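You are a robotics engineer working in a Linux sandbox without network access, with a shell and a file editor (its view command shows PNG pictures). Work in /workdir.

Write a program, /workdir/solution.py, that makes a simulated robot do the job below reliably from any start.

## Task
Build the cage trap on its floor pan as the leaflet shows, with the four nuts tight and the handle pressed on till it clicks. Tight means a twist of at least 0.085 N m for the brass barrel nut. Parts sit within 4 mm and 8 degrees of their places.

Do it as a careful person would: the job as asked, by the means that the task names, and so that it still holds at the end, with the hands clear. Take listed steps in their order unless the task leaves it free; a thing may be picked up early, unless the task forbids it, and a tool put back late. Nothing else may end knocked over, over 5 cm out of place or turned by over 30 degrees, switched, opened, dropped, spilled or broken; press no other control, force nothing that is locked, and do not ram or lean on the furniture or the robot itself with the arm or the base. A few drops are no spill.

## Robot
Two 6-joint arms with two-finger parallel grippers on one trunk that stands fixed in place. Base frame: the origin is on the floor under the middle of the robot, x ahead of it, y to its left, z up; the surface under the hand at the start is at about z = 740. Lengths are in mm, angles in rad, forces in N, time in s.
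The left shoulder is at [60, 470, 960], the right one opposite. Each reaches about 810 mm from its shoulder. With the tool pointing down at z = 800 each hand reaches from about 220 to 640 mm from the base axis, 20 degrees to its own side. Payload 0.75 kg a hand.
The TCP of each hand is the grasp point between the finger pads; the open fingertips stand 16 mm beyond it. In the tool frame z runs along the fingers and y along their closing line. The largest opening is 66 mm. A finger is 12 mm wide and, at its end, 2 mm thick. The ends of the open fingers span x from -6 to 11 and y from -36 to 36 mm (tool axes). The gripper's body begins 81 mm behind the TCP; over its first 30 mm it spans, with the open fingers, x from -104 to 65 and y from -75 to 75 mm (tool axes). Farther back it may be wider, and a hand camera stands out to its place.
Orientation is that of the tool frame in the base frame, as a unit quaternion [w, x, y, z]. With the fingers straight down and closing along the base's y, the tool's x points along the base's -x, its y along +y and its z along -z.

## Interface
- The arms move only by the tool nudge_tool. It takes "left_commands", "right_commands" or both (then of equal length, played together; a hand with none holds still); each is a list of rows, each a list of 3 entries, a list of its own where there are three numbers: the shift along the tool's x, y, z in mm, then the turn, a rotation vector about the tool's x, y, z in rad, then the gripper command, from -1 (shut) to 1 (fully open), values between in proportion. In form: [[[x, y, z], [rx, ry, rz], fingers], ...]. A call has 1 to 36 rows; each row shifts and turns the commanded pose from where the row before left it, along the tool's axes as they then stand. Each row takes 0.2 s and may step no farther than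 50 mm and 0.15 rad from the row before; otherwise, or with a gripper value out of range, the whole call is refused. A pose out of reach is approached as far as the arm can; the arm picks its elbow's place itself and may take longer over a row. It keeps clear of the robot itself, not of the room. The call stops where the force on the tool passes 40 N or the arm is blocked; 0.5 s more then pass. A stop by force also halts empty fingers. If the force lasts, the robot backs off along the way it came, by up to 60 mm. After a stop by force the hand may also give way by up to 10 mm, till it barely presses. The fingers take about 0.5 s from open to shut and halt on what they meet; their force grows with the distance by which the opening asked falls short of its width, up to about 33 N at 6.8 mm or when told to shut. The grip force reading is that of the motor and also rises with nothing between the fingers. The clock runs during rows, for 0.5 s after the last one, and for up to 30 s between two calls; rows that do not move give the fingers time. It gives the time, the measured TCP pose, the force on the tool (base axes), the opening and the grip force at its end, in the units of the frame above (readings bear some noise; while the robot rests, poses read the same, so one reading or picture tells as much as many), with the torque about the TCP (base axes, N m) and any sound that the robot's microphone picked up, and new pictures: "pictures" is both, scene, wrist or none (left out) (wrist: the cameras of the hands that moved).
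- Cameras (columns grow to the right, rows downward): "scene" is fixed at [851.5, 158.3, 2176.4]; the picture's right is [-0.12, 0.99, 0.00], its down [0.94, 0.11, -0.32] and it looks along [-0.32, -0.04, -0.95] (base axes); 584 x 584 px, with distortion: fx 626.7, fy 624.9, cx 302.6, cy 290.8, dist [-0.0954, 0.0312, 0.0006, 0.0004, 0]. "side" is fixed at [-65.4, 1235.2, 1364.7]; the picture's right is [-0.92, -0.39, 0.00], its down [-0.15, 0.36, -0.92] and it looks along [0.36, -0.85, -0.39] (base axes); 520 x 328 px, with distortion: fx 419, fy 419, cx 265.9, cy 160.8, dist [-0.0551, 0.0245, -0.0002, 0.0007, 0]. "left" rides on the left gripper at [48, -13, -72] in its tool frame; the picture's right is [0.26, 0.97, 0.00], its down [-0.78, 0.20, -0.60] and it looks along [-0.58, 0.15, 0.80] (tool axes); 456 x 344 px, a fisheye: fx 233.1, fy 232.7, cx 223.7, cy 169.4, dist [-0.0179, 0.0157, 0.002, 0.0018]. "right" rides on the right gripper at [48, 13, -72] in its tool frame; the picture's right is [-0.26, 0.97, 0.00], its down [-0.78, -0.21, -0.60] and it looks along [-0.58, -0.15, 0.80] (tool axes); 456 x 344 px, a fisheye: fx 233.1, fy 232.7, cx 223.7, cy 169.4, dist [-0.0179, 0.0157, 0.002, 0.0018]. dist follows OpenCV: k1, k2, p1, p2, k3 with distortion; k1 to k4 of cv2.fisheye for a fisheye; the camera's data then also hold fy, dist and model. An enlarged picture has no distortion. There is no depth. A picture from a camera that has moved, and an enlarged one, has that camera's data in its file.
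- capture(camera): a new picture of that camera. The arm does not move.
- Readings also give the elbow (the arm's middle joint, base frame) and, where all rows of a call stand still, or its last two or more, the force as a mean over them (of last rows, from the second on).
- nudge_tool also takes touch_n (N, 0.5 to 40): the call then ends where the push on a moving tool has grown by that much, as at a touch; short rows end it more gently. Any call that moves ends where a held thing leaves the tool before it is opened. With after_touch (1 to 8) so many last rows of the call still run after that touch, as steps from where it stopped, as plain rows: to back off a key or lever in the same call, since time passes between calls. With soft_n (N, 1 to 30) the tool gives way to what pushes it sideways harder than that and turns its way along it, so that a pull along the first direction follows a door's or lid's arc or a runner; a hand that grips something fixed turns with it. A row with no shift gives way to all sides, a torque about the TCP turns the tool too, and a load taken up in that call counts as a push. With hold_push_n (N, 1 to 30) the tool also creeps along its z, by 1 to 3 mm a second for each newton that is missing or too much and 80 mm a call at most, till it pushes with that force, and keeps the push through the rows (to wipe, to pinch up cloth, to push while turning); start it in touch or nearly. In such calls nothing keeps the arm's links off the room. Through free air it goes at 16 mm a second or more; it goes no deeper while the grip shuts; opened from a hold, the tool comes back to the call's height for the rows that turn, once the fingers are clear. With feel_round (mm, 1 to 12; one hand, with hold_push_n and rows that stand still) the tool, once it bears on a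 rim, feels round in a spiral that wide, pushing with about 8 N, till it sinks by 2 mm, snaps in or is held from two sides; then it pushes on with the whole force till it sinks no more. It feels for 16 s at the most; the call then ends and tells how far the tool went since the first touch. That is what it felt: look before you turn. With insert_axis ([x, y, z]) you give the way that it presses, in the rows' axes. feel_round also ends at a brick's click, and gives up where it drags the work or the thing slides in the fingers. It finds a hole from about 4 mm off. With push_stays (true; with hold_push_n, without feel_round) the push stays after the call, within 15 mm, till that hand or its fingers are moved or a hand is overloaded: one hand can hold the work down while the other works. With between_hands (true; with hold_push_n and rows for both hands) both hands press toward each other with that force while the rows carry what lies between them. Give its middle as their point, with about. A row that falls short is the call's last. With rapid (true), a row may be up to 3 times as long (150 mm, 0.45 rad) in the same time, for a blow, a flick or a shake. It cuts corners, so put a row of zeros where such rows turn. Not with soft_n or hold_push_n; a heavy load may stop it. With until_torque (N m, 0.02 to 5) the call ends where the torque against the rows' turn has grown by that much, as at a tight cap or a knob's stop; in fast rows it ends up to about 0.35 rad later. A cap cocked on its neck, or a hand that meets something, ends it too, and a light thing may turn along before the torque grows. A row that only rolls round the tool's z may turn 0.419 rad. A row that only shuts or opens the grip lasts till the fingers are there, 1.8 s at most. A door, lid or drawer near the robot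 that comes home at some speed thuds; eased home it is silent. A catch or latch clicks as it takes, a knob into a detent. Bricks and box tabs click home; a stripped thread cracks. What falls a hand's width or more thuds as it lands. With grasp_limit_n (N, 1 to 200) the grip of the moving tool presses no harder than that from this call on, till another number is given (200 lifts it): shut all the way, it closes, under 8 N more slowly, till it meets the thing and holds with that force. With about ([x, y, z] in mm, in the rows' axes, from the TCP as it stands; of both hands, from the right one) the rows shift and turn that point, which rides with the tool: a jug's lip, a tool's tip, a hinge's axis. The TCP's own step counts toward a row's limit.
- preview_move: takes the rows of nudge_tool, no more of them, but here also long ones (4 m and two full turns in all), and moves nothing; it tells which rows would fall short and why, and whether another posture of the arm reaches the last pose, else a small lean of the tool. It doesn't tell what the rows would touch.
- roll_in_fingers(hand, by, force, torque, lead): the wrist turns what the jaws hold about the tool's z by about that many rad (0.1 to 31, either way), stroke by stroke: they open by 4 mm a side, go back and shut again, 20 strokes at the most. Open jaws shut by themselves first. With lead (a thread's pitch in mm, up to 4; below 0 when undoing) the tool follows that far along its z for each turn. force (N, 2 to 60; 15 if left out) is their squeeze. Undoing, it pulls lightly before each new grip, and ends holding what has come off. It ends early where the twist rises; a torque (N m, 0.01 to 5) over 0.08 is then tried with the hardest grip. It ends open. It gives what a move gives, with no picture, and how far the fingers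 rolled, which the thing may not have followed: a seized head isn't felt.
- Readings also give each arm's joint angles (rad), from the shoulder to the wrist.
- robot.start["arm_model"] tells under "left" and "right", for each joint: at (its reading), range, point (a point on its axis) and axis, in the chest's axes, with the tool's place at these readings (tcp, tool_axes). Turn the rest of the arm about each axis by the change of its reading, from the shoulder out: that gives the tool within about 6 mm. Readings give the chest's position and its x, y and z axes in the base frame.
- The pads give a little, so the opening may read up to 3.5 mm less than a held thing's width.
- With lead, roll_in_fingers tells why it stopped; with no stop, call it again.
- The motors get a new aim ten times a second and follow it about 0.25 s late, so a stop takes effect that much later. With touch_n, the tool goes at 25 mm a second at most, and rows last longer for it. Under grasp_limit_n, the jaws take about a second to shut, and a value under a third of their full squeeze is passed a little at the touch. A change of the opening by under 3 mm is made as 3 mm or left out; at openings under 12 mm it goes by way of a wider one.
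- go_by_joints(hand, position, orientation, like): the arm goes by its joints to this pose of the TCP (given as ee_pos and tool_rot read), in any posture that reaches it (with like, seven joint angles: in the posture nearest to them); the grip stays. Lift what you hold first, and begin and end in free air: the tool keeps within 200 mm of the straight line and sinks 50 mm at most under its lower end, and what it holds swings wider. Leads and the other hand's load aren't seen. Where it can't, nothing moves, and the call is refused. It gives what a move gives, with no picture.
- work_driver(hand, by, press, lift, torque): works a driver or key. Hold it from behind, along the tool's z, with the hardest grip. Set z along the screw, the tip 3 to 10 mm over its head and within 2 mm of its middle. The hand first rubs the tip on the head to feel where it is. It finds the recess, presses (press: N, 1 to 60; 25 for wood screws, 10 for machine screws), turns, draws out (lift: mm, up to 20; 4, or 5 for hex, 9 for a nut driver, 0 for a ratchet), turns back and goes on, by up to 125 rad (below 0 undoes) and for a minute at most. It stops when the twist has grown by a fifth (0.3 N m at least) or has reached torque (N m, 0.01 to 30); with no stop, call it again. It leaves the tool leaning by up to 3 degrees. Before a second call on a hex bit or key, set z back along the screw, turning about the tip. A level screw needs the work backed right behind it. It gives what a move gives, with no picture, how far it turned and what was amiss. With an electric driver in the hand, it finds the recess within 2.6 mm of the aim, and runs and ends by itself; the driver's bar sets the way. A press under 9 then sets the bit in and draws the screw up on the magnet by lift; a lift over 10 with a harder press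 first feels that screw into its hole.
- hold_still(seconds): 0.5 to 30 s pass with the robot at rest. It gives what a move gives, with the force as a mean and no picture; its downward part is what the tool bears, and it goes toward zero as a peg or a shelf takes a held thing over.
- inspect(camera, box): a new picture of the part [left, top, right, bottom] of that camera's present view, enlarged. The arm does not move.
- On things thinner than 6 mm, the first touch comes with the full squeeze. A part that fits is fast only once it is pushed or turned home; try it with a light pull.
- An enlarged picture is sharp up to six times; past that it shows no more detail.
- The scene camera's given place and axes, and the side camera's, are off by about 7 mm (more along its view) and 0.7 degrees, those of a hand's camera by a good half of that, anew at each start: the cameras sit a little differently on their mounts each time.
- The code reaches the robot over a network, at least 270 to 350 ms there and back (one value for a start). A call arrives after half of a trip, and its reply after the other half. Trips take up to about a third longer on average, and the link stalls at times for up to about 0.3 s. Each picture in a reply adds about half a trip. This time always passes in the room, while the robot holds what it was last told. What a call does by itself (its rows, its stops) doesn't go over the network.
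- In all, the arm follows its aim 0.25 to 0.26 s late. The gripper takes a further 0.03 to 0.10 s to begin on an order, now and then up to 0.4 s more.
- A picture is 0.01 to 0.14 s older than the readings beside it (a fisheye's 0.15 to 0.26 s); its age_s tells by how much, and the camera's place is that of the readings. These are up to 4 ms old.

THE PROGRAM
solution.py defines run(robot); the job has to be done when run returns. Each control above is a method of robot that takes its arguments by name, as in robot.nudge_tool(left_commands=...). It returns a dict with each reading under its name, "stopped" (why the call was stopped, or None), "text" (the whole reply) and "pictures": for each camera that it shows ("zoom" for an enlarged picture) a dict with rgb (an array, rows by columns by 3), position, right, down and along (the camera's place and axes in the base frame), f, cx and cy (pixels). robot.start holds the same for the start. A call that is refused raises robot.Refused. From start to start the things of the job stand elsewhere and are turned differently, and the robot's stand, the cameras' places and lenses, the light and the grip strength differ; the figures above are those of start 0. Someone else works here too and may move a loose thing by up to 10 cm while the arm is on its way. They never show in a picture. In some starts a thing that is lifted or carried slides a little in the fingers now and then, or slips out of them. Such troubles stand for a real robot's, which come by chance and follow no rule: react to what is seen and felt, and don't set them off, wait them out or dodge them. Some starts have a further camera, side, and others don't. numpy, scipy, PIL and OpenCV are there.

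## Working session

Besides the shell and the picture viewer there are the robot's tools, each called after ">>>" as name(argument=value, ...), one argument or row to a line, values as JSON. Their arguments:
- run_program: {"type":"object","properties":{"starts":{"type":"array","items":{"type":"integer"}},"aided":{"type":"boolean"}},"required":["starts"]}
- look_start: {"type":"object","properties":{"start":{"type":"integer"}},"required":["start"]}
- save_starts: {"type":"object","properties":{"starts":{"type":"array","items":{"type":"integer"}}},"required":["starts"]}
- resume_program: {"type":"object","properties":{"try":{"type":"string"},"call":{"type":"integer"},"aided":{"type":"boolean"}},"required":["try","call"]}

Start 0 reads:
t: 0.0
left_ee_pos: [355.5, 219.4, 1020.4]
left_tool_rot: [-0.005, 0.001, 1.0, 0.005]
left_ft_force: [0.2, -0.1, 0.0]
left_wrist_torque: [0.02, 0.02, -0.05]
left_opening: 66.0
left_finger_force: 0.0
left_joint angles: [0.703, 0.11, 0.0, 1.567, 0.0, 1.48, 0.7]
left_elbow: [130.0, 411.1, 1252.2]
right_ee_pos: [323.7, -140.0, 1043.8]
right_tool_rot: [-0.005, -0.002, 1.0, -0.006]
right_ft_force: [-0.6, -0.1, 0.7]
right_wrist_torque: [0.02, 0.03, -0.02]
right_opening: 66.0
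right_finger_force: 0.1
right_joint angles: [0.897, 0.227, 0.0, 1.326, 0.002, 1.604, 0.892]
right_elbow: [139.1, -372.0, 1238.8]
chest position: [-0.0, 0.0, 959.9]
chest axes: [[1.0, 0.0, 0.0], [0.0, 1.0, 0.0], [0.0, 0.0, 1.0]]
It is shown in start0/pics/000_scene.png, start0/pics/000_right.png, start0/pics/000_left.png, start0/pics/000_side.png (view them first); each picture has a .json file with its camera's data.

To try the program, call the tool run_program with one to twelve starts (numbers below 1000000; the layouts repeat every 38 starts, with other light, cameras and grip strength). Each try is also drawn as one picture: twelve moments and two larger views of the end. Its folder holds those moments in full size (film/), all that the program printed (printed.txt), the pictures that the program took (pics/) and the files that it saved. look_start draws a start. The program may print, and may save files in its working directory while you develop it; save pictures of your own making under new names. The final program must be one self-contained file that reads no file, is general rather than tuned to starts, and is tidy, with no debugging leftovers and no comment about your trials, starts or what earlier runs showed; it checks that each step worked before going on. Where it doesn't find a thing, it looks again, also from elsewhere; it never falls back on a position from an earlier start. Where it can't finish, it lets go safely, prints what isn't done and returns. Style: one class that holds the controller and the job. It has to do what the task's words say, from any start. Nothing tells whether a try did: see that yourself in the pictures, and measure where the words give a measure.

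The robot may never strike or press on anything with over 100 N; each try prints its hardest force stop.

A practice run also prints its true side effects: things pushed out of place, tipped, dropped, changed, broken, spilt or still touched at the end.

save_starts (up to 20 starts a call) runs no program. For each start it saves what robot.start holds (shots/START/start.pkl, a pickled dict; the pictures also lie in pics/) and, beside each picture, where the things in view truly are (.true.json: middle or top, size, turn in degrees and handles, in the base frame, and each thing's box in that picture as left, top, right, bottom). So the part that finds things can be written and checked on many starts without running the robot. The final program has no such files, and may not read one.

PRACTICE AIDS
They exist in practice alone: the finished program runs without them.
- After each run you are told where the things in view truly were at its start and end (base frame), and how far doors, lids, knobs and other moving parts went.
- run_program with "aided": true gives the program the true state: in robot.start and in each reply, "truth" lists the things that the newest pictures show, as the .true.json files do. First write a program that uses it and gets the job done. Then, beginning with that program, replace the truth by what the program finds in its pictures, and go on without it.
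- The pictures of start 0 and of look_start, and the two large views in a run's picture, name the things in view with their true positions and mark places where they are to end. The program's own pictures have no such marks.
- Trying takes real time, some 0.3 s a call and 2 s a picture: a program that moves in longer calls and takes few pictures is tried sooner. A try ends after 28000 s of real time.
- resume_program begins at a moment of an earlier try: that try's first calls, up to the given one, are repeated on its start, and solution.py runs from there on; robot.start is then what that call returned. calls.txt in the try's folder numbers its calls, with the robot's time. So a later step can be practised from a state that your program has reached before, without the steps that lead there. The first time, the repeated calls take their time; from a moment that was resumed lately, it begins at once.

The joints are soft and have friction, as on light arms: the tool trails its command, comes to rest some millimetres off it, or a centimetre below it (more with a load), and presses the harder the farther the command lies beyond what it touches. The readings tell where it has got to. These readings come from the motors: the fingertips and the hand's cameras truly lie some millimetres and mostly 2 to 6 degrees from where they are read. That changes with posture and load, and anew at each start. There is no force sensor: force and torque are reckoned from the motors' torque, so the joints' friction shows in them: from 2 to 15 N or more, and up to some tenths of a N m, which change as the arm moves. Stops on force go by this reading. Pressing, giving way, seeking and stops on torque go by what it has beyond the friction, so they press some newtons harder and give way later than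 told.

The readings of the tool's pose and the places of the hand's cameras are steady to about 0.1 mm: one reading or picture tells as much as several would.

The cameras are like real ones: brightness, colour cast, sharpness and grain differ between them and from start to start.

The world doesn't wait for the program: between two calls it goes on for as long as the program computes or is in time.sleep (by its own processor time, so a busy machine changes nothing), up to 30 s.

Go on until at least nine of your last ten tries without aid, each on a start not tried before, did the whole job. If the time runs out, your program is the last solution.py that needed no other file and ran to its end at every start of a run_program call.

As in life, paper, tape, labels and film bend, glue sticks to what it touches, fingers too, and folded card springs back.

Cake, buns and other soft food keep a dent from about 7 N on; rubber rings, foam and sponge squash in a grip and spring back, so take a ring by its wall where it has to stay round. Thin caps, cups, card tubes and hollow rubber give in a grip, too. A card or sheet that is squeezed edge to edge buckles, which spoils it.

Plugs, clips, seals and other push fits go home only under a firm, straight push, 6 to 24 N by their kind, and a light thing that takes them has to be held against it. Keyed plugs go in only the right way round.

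```bash
cd /workdir; ls -laR . | head -60; for f in start0/pics/*.json; do echo $f; cat $f; echo; done; nproc; free -g; python3 -V
```

```text
.:
total 16
drwxr-xr-x  4 agent agent 4096 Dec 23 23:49 .
drwxr-xr-x 22 root  root  4096 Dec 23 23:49 ..
drwxr-xr-x  2 agent agent 4096 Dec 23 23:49 pics
drwxr-xr-x  3 agent agent 4096 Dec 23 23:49 start0

./pics:
total 8
drwxr-xr-x 2 agent agent 4096 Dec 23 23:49 .
drwxr-xr-x 4 agent agent 4096 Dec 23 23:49 ..

./start0:
total 12
drwxr-xr-x 3 agent agent 4096 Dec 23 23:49 .
drwxr-xr-x 4 agent agent 4096 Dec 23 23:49 ..
drwxr-xr-x 2 agent agent 4096 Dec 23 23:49 pics

./start0/pics:
total 1280
drwxr-xr-x 2 agent agent   4096 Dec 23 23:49 .
drwxr-xr-x 3 agent agent   4096 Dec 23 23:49 ..
-rw-r--r-- 1 agent agent    269 Jan  1  1970 000_left.json
-rw-r--r-- 1 agent agent 274461 Jan  1  1970 000_left.png
-rw-r--r-- 1 agent agent    274 Jan  1  1970 000_right.json
-rw-r--r-- 1 agent agent 269568 Jan  1  1970 000_right.png
-rw-r--r-- 1 agent agent    273 Jan  1  1970 000_scene.json
-rw-r--r-- 1 agent agent 486793 Jan  1  1970 000_scene.png
-rw-r--r-- 1 agent agent    276 Jan  1  1970 000_side.json
-rw-r--r-- 1 agent agent 246122 Jan  1  1970 000_side.png
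start0/pics/000_left.json
{"position": [308.0, 205.8, 1093.1], "right": [-0.2557, 0.9667, 0.0123], "down": [0.782, 0.1993, 0.5905], "along": [0.5684, 0.1606, -0.807], "f": 233.1, "cx": 223.7, "cy": 169.4, "fy": 232.7, "dist": [-0.0179, 0.0157, 0.002, 0.0018], "model": "fisheye", "age_s": 0.182}
start0/pics/000_right.json
{"position": [275.5, -125.7, 1116.7], "right": [0.2501, 0.9681, -0.0135], "down": [0.7831, -0.1941, 0.5908], "along": [0.5693, -0.1584, -0.8067], "f": 233.1, "cx": 223.7, "cy": 169.4, "fy": 232.7, "dist": [-0.0179, 0.0157, 0.002, 0.0018], "model": "fisheye", "age_s": 0.246}
start0/pics/000_scene.json
{"position": [851.5, 158.3, 2176.4], "right": [-0.1214, 0.9926, 0.0], "down": [0.9391, 0.1148, -0.3238], "along": [-0.3214, -0.0393, -0.9461], "f": 626.7, "cx": 302.6, "cy": 290.8, "fy": 624.9, "dist": [-0.0954, 0.0312, 0.0006, 0.0004, 0], "model": "radial", "age_s": 0.03}
start0/pics/000_side.json
{"position": [-65.4, 1235.2, 1364.7], "right": [-0.9201, -0.3917, 0.0], "down": [-0.1522, 0.3575, -0.9214], "along": [0.361, -0.8478, -0.3885], "f": 419.0, "cx": 265.9, "cy": 160.8, "fy": 419.0, "dist": [-0.0551, 0.0245, -0.0002, 0.0007, 0], "model": "radial", "age_s": 0.033}
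2
               total        used        free      shared  buff/cache   available
Mem:               3           0           3           0           0           3
Swap:              0           0           0
Python 3.13.15
```

View /workdir/start0/pics/000_scene.png

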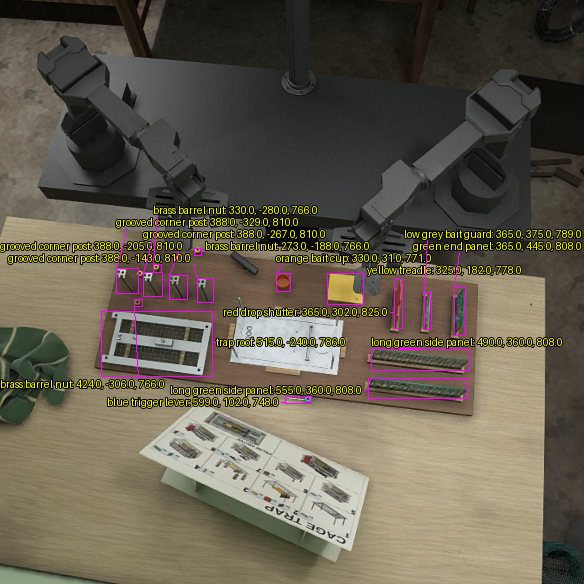

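View /workdir/start0/pics/000_right.png

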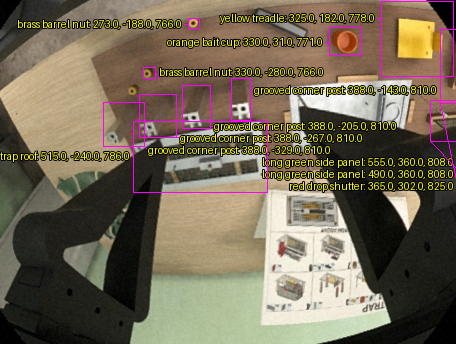

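View /workdir/start0/pics/000_left.png

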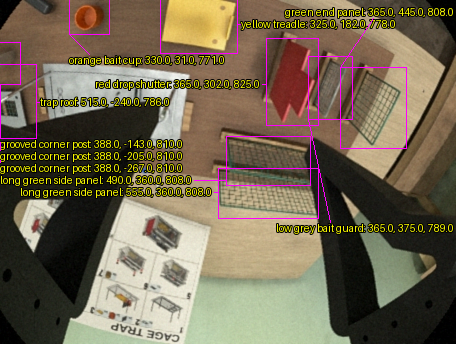

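View /workdir/start0/pics/000_side.png

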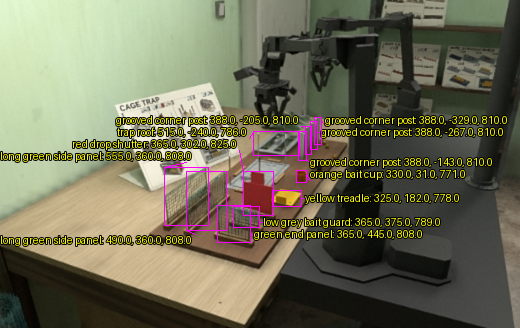

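>>> save_starts(
  starts=[0,1,2,3,4,5,6,7,8,9,10,11,12,13,14,15,16,17,18,19],
)

```text
shots/0: start.pkl, pics/000_scene.true.json, pics/000_right.true.json, pics/000_left.true.json, pics/000_side.true.json
shots/1: start.pkl, pics/000_scene.true.json, pics/000_right.true.json, pics/000_left.true.json, pics/000_side.true.json
shots/2: start.pkl, pics/000_scene.true.json, pics/000_right.true.json, pics/000_left.true.json, pics/000_side.true.json
shots/3: start.pkl, pics/000_scene.true.json, pics/000_right.true.json, pics/000_left.true.json, pics/000_side.true.json
shots/4: start.pkl, pics/000_scene.true.json, pics/000_right.true.json, pics/000_left.true.json, pics/000_side.true.json
shots/5: start.pkl, pics/000_scene.true.json, pics/000_right.true.json, pics/000_left.true.json, pics/000_side.true.json
shots/6: start.pkl, pics/000_scene.true.json, pics/000_right.true.json, pics/000_left.true.json, pics/000_side.true.json
shots/7: start.pkl, pics/000_scene.true.json, pics/000_right.true.json, pics/000_left.true.json, pics/000_side.true.json
shots/8: start.pkl, pics/000_scene.true.json, pics/000_right.true.json, pics/000_left.true.json, pics/000_side.true.json
shots/9: start.pkl, pics/000_scene.true.json, pics/000_right.true.json, pics/000_left.true.json, pics/000_side.true.json
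shots/10: start.pkl, pics/000_scene.true.json, pics/000_right.true.json, pics/000_left.true.json, pics/000_side.true.json
shots/11: start.pkl, pics/000_scene.true.json, pics/000_right.true.json, pics/000_left.true.json, pics/000_side.true.json
shots/12: start.pkl, pics/000_scene.true.json, pics/000_right.true.json, pics/000_left.true.json, pics/000_side.true.json
shots/13: start.pkl, pics/000_scene.true.json, pics/000_right.true.json, pics/000_left.true.json, pics/000_side.true.json
shots/14: start.pkl, pics/000_scene.true.json, pics/000_right.true.json, pics/000_left.true.json, pics/000_side.true.json
shots/15: start.pkl, pics/000_scene.true.json, pics/000_right.true.json, pics/000_left.true.json, pics/000_side.true.json
shots/16: start.pkl, pics/000_scene.true.json, pics/000_right.true.json, pics/000_left.true.json, pics/000_side.true.json
shots/17: start.pkl, pics/000_scene.true.json, pics/000_right.true.json, pics/000_left.true.json, pics/000_side.true.json
shots/18: start.pkl, pics/000_scene.true.json, pics/000_right.true.json, pics/000_left.true.json, pics/000_side.true.json
shots/19: start.pkl, pics/000_scene.true.json, pics/000_right.true.json, pics/000_left.true.json, pics/000_side.true.json
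```

```bash
cd /workdir; ls -R shots/0; cat shots/0/pics/*scene*.true.json; python3 -c "
import pickle
d=pickle.load(open('shots/0/start.pkl','rb'))
for k,v in d.items():
    if k=='pictures':
        for c,p in v.items(): print(c,{a:(b if a!='rgb' else b.shape) for a,b in p.items()})
    else: print(k,v)
"; pip list 2>/dev/null
```

```text
shots/0:
pics
start.pkl

shots/0/pics:
000_left.json
000_left.png
000_left.true.json
000_right.json
000_right.png
000_right.true.json
000_scene.json
000_scene.png
000_scene.true.json
000_side.json
000_side.png
000_side.true.json
{"time_s": 0.0, "things": [{"name": "yellow treadle", "centre": [325.0, 182.0, 778.0], "size": [85.0, 68.0, 24.0], "yaw": -90.0, "tilt": 0, "foot_top_z": [766.0, 790.0], "box": [327, 273, 363, 304]}, {"name": "orange bait cup", "centre": [330.0, 31.0, 771.0], "size": [34.0, 33.0, 26.0], "yaw": 30.0, "tilt": 0, "foot_top_z": [758.0, 784.0], "box": [276, 273, 290, 291]}, {"name": "grooved corner post", "centre": [388.0, -143.0, 810.0], "size": [20.0, 20.0, 105.0], "yaw": -90.0, "tilt": 0, "foot_top_z": [758.0, 863.0], "box": [197, 278, 213, 302]}, {"name": "grooved corner post", "centre": [388.0, -205.0, 810.0], "size": [20.0, 20.0, 105.0], "yaw": -90.0, "tilt": 0, "foot_top_z": [758.0, 863.0], "box": [169, 275, 187, 299]}, {"name": "grooved corner post", "centre": [388.0, -267.0, 810.0], "size": [20.0, 20.0, 105.0], "yaw": -90.0, "tilt": 0, "foot_top_z": [758.0, 863.0], "box": [143, 272, 162, 296]}, {"name": "grooved corner post", "centre": [388.0, -329.0, 810.0], "size": [20.0, 20.0, 105.0], "yaw": -90.0, "tilt": 0, "foot_top_z": [758.0, 863.0], "box": [116, 268, 138, 293]}, {"name": "long green side panel", "centre": [555.0, 360.0, 808.0], "size": [204.0, 3.0, 100.0], "yaw": -90.0, "tilt": 0, "foot_top_z":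 [758.0, 858.0], "box": [368, 378, 467, 398]}, {"name": "long green side panel", "centre": [490.0, 360.0, 808.0], "size": [204.0, 3.0, 100.0], "yaw": -90.0, "tilt": 0, "foot_top_z": [758.0, 858.0], "box": [371, 349, 469, 370]}, {"name": "green end panel", "centre": [365.0, 445.0, 808.0], "size": [88.0, 3.0, 100.0], "yaw": 0.0, "tilt": 0, "foot_top_z": [758.0, 858.0], "box": [454, 287, 465, 335]}, {"name": "low grey bait guard", "centre": [365.0, 375.0, 789.0], "size": [76.0, 3.0, 62.0], "yaw": 0.0, "tilt": 0, "foot_top_z": [758.0, 820.0], "box": [424, 292, 431, 329]}, {"name": "red drop shutter", "centre": [365.0, 302.0, 825.0], "size": [88.0, 3.0, 135.0], "yaw": 0.0, "tilt": 2, "foot_top_z": [758.0, 893.0], "box": [394, 279, 402, 328]}, {"name": "trap roof", "centre": [515.0, -240.0, 786.0], "size": [240.0, 126.0, 32.0], "yaw": -90.0, "tilt": 0, "foot_top_z": [770.0, 802.0], "box": [101, 311, 212, 376]}, {"name": "blue trigger lever", "centre": [599.0, 102.0, 748.0], "size": [60.0, 14.0, 16.0], "yaw": -88.0, "tilt": 0, "foot_top_z": [740.0, 756.0], "box": [285, 396, 311, 403]}, {"name": "brass barrel nut", "centre": [273.0, -188.0, 766.0], "size": [14.0, 14.0, 16.0], "yaw": 21.0, "tilt": 0, "foot_top_z": [758.0, 774.0], "box": [194, 248, 201, 255]}, {"name": "brass barrel nut", "centre": [330.0, -280.0, 766.0], "size": [14.0, 14.0, 16.0], "yaw": 32.0, "tilt": 0, "foot_top_z": [758.0, 774.0], "box": [153, 264, 161, 272]}, {"name": "brass barrel nut", "centre": [424.0, -306.0, 766.0], "size": [14.0, 14.0, 16.0], "yaw": -177.0, "tilt": 0, "foot_top_z": [758.0, 774.0], "box": [134, 299, 142, 306]}]}stopped None
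text t: 0.0
left_ee_pos: [355.5, 219.4, 1020.4]
left_tool_rot: [-0.005, 0.001, 1.0, 0.005]
left_ft_force: [0.2, -0.1, 0.0]
left_wrist_torque: [0.02, 0.02, -0.05]
left_opening: 66.0
left_finger_force: 0.0
left_joint angles: [0.703, 0.11, 0.0, 1.567, 0.0, 1.48, 0.7]
left_elbow: [130.0, 411.1, 1252.2]
right_ee_pos: [323.7, -140.0, 1043.8]
right_tool_rot: [-0.005, -0.002, 1.0, -0.006]
right_ft_force: [-0.6, -0.1, 0.7]
right_wrist_torque: [0.02, 0.03, -0.02]
right_opening: 66.0
right_finger_force: 0.1
right_joint angles: [0.897, 0.227, 0.0, 1.326, 0.002, 1.604, 0.892]
right_elbow: [139.1, -372.0, 1238.8]
chest position: [-0.0, 0.0, 959.9]
chest axes: [[1.0, 0.0, 0.0], [0.0, 1.0, 0.0], [0.0, 0.0, 1.0]]
t 0.0
left_ee_pos [355.5, 219.4, 1020.4]
left_tool_rot [-0.005, 0.001, 1.0, 0.005]
left_ft_force [0.2, -0.1, 0.0]
left_wrist_torque [0.02, 0.02, -0.05]
left_opening 66.0
left_finger_force 0.0
left_joint angles [0.703, 0.11, 0.0, 1.567, 0.0, 1.48, 0.7]
left_elbow [130.0, 411.1, 1252.2]
right_ee_pos [323.7, -140.0, 1043.8]
right_tool_rot [-0.005, -0.002, 1.0, -0.006]
right_ft_force [-0.6, -0.1, 0.7]
right_wrist_torque [0.02, 0.03, -0.02]
right_opening 66.0
right_finger_force 0.1
right_joint angles [0.897, 0.227, 0.0, 1.326, 0.002, 1.604, 0.892]
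right_elbow [139.1, -372.0, 1238.8]
chest position [-0.0, 0.0, 959.9]
chest axes [[1.0, 0.0, 0.0], [0.0, 1.0, 0.0], [0.0, 0.0, 1.0]]
scene {'position': array([ 851.5,  158.3, 2176.4]), 'right': array([-0.1214,  0.9926,  0.    ]), 'down': array([ 0.9391,  0.1148, -0.3238]), 'along': array([-0.3214, -0.0393, -0.9461]), 'f': 626.7, 'cx': 302.6, 'cy': 290.8, 'fy': 624.9, 'dist': array([-0.0954,  0.0312,  0.0006,  0.0004,  0.    ]), 'model': 'radial', 'age_s': 0.03, 'rgb': (584, 584, 3)}
right {'position': array([ 275.5, -125.7, 1116.7]), 'right': array([ 0.2501,  0.9681, -0.0135]), 'down': array([ 0.7831, -0.1941,  0.5908]), 'along': array([ 0.5693, -0.1584, -0.8067]), 'f': 233.1, 'cx': 223.7, 'cy': 169.4, 'fy': 232.7, 'dist': array([-0.0179,  0.0157,  0.002 ,  0.0018]), 'model': 'fisheye', 'age_s': 0.246, 'rgb': (344, 456, 3)}
left {'position': array([ 308. ,  205.8, 1093.1]), 'right': array([-0.2557,  0.9667,  0.0123]), 'down': array([0.782 , 0.1993, 0.5905]), 'along': array([ 0.5684,  0.1606, -0.807 ]), 'f': 233.1, 'cx': 223.7, 'cy': 169.4, 'fy': 232.7, 'dist': array([-0.0179,  0.0157,  0.002 ,  0.0018]), 'model': 'fisheye', 'age_s': 0.182, 'rgb': (344, 456, 3)}
side {'position': array([ -65.4, 1235.2, 1364.7]), 'right': array([-0.9201, -0.3917,  0.    ]), 'down': array([-0.1522,  0.3575, -0.9214]), 'along': array([ 0.361 , -0.8478, -0.3885]), 'f': 419.0, 'cx': 265.9, 'cy': 160.8, 'fy': 419.0, 'dist': array([-0.0551,  0.0245, -0.0002,  0.0007,  0.    ]), 'model': 'radial', 'age_s': 0.033, 'rgb': (328, 520, 3)}
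arm_model {'left': {'at': [0.70319, 0.10961, 0.0, 1.56713, 0.00017, 1.47934, 0.70023], 'range': [[-3.05433, 3.05433], [-1.81514, 1.22173], [0.0, 0.0], [0.03491, 3.10669], [-3.05433, 3.05433], [-1.8326, 2.19911], [-3.05433, 3.05433]], 'point': [[60.0, 470.0, -48.0], [60.0, 470.0, 0.0], [60.0, 470.0, 0.0], [130.2, 410.5, 291.7], [281.9, 281.9, 270.6], [357.7, 217.6, 260.0], [356.6, 218.6, 155.3]], 'axis': [[0.0, 0.0, -1.0], [0.6467, 0.7628, 0.0], [0.0, 0.0, 0.0], [0.6467, 0.7628, 0.0], [-0.7585, 0.6431, 0.1056], [0.6466, 0.7628, -0.0002], [0.0111, -0.0091, 0.9999]], 'slides': [False, False, False, False, False, False, False], 'tcp': [355.6, 219.4, 60.3], 'tool_axes': [[-0.9999, 0.0022, 0.0103], [0.0023, 1.0, 0.0091], [-0.0103, 0.0091, -0.9999]]}, 'right': {'at': [0.89658, 0.22777, 0.0, 1.3268, 0.00122, 1.60326, 0.89169], 'range': [[-3.05433, 3.05433], [-1.81514, 1.22173], [0.0, 0.0], [0.03491, 3.10669], [-3.05433, 3.05433], [-1.8326, 2.19911], [-3.05433, 3.05433]], 'point': [[60.0, -470.0, -48.1], [60.0, -470.0, 0.0], [60.0, -470.0, 0.0], [138.5, -371.8, 278.8], [263.4, -215.6, 282.1], [325.8, -137.5, 283.7], [324.6, -138.7, 179.0]], 'axis': [[0.0, 0.0, 1.0], [-0.7812, 0.6243, 0.0], [0.0, 0.0, 0.0], [-0.7812, 0.6243, 0.0], [0.6242, 0.7811, 0.0163], [-0.7812, 0.6243, 0.0012], [-0.011, -0.012, -0.9999]], 'slides': [False, False, False, False, False, False, False], 'tcp': [323.7, -139.8, 84.0], 'tool_axes': [[-0.9999, -0.004, 0.0103], [-0.0042, 0.9999, -0.0119], [-0.0102, -0.012, -0.9999]]}}
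```

```bash
cd /workdir; python3 -c "
import numpy, scipy, cv2, PIL; print(numpy.__version__, scipy.__version__, cv2.__version__, PIL.__version__)
import importlib
for m in ['matplotlib','torch','sklearn','numba','mujoco','skimage']:
    try: importlib.import_module(m); print(m,'ok')
    except Exception as e: print(m,'no')
"; which gcc g++ cc
python3 -c "
import pickle,numpy as np,cv2
ims=[]
for s in range(12):
    d=pickle.load(open(f'shots/{s}/start.pkl','rb'))
    im=d['pictures']['scene']['rgb']
    print(s,im.shape,d['pictures']['scene']['position'],list(d['pictures']), d['chest position'])
    ims.append(cv2.resize(im,(584,584)))
m=np.vstack([np.hstack(ims[i*3:i*3+3]) for i in range(2)])
cv2.imwrite('m0.png',m[:,:,::-1])
m=np.vstack([np.hstack(ims[i*3:i*3+3]) for i in range(2,4)])
cv2.imwrite('m1.png',m[:,:,::-1])
"
cat > solution.py <<'E'
def run(robot):
    for box in ([140,400,370,570],[140,400,260,500],[240,440,370,560],[90,240,220,380],[210,240,370,400],[350,260,490,410],[220,290,350,410]):
        r=robot.inspect(camera='scene',box=box)
        print(r['text'], r['pictures']['zoom']['rgb'].shape)
    for box in ([260,185,400,344],[260,185,400,265],[260,255,400,344]):
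        r=robot.inspect(camera='right',box=box)
        print(r['text'], r['pictures']['zoom']['rgb'].shape)
    for box in ([110,80,240,195],[150,110,340,260]):
        r=robot.inspect(camera='side',box=box)
        print(r['text'], r['pictures']['zoom']['rgb'].shape)
    print({k:v for k,v in r['pictures']['zoom'].items() if k!='rgb'})
    print(r.keys())
E
```

```text
2.3.5 1.16.1 4.12.0 12.3.0
matplotlib no
torch no
sklearn no
numba no
mujoco ok
skimage no
0 (584, 584, 3) [ 851.5  158.3 2176.4] ['scene', 'right', 'left', 'side'] [-0.0, 0.0, 959.9]
1 (584, 584, 3) [ 326.6 -611.2 1489.7] ['scene', 'right', 'left', 'side'] [-0.0, -0.1, 959.9]
2 (584, 584, 3) [ 664.6  121.8 1809.3] ['scene', 'right', 'left', 'side'] [-0.2, -0.1, 960.1]
3 (584, 584, 3) [ -33.6   85.9 2128.8] ['scene', 'right', 'left', 'side'] [0.1, 0.0, 960.0]
4 (584, 584, 3) [ 499.7  -32.8 1837.6] ['scene', 'right', 'left', 'side'] [0.1, -0.2, 960.2]
5 (584, 584, 3) [ 278.5  232.4 1815. ] ['scene', 'right', 'left', 'side'] [0.1, 0.0, 959.9]
6 (584, 584, 3) [ 279.3 -133.8 1809. ] ['scene', 'right', 'left', 'side'] [-0.0, -0.0, 960.0]
7 (584, 584, 3) [ -20.1  315.9 2099.5] ['scene', 'right', 'left', 'side'] [0.1, 0.1, 960.1]
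8 (584, 584, 3) [ 701.6 -127.3 1791.1] ['scene', 'right', 'left', 'side'] [0.0, -0.1, 960.0]
9 (584, 584, 3) [ 608.8 -200.  1837.2] ['scene', 'right', 'left', 'side'] [-0.0, 0.1, 959.9]
10 (584, 584, 3) [ 568.   -60.8 1843.3] ['scene', 'right', 'left', 'side'] [0.1, -0.2, 959.9]
11 (584, 584, 3) [ 306.6 -282.9 1785.5] ['scene', 'right', 'left', 'side'] [0.1, -0.0, 960.1]which: no gcc in (/usr/local/sbin:/usr/local/bin:/usr/sbin:/usr/bin:/sbin:/bin)
which: no g++ in (/usr/local/sbin:/usr/local/bin:/usr/sbin:/usr/bin:/sbin:/bin)
which: no cc in (/usr/local/sbin:/usr/local/bin:/usr/sbin:/usr/bin:/sbin:/bin)
```

>>> run_program(
  starts=[0],
)

```text
start 0: the program ran to its end; ended at 5 s after 12 calls; force stops 0; side effects: none; picture: runs/002_start0/film.png
truly, at the start (base frame, mm): yellow treadle middle [325.0, 182.0, 778.0], turned -90.0 degrees; orange bait cup middle [330.0, 31.0, 771.0], turned 30.0 degrees; grooved corner post middle [388.0, -143.0, 810.0], turned -90.0 degrees; grooved corner post middle [388.0, -205.0, 810.0], turned -90.0 degrees; grooved corner post middle [388.0, -267.0, 810.0], turned -90.0 degrees; grooved corner post middle [388.0, -329.0, 810.0], turned -90.0 degrees; long green side panel middle [555.0, 360.0, 808.0], turned -90.0 degrees; long green side panel middle [490.0, 360.0, 808.0], turned -90.0 degrees; green end panel middle [365.0, 445.0, 808.0], turned 0.0 degrees; low grey bait guard middle [365.0, 375.0, 789.0], turned 0.0 degrees; red drop shutter middle [365.0, 302.0, 825.0], turned 0.0 degrees; trap roof middle [515.0, -240.0, 786.0], turned -90.0 degrees; blue trigger lever middle [599.0, 102.0, 748.0], turned -88.0 degrees; brass barrel nut middle [273.0, -188.0, 766.0], turned 21.0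 degrees; brass barrel nut middle [330.0, -280.0, 766.0], turned 32.0 degrees; brass barrel nut middle [424.0, -306.0, 766.0], turned -177.0 degrees
truly, at the end (base frame, mm): yellow treadle middle [325.0, 182.0, 778.0], turned -90.0 degrees; orange bait cup middle [330.0, 31.0, 771.0], turned 30.0 degrees; grooved corner post middle [388.0, -143.0, 810.0], turned -90.0 degrees; grooved corner post middle [388.0, -205.0, 810.0], turned -90.0 degrees; grooved corner post middle [388.0, -267.0, 810.0], turned -90.0 degrees; grooved corner post middle [388.0, -329.0, 810.0], turned -90.0 degrees; long green side panel middle [555.0, 360.0, 808.0], turned -90.0 degrees; long green side panel middle [490.0, 360.0, 808.0], turned -90.0 degrees; green end panel middle [365.0, 445.0, 808.0], turned 0.0 degrees; low grey bait guard middle [365.0, 375.0, 789.0], turned 0.0 degrees; red drop shutter middle [365.0, 302.0, 825.0], turned 0.0 degrees; trap roof middle [515.0, -240.0, 786.0], turned -90.0 degrees; blue trigger lever middle [599.0, 102.0, 748.0], turned -88.0 degrees; brass barrel nut middle [273.0, -188.0, 766.0], turned 21.0 degrees; brass barrel nut middle [330.0, -280.0, 766.0], turned 32.0 degrees; brass barrel nut middle [424.0, -306.0, 766.0], turned -177.0 degrees
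2.48 times; it has an f, cx and cy of its own (584, 584, 3)
4.76 times; it has an f, cx and cy of its own (584, 584, 3)
4.41 times; it has an f, cx and cy of its own (584, 584, 3)
4.11 times; it has an f, cx and cy of its own (584, 584, 3)
3.62 times; it has an f, cx and cy of its own (584, 584, 3)
3.84 times; it has an f, cx and cy of its own (584, 584, 3)
4.47 times; it has an f, cx and cy of its own (584, 584, 3)
1.65 times; it has an f, cx and cy of its own (456, 456, 3)
2.25 times; it has an f, cx and cy of its own (456, 456, 3)
1.78 times; it has an f, cx and cy of its own (456, 456, 3)
2.82 times; it has an f, cx and cy of its own (327, 520, 3)
2.17 times; it has an f, cx and cy of its own (327, 520, 3)
{'position': array([ -65.4, 1235.2, 1364.7]), 'right': array([-0.9201, -0.3917,  0.    ]), 'down': array([-0.1522,  0.3575, -0.9214]), 'along': array([ 0.361 , -0.8478, -0.3885]), 'f': 908.8, 'cx': 305.9, 'cy': 110.6, 'age_s': 0.027}
dict_keys(['stopped', 'text', '2.17 times; it has an f, cx and cy of its own', 'pictures'])
```

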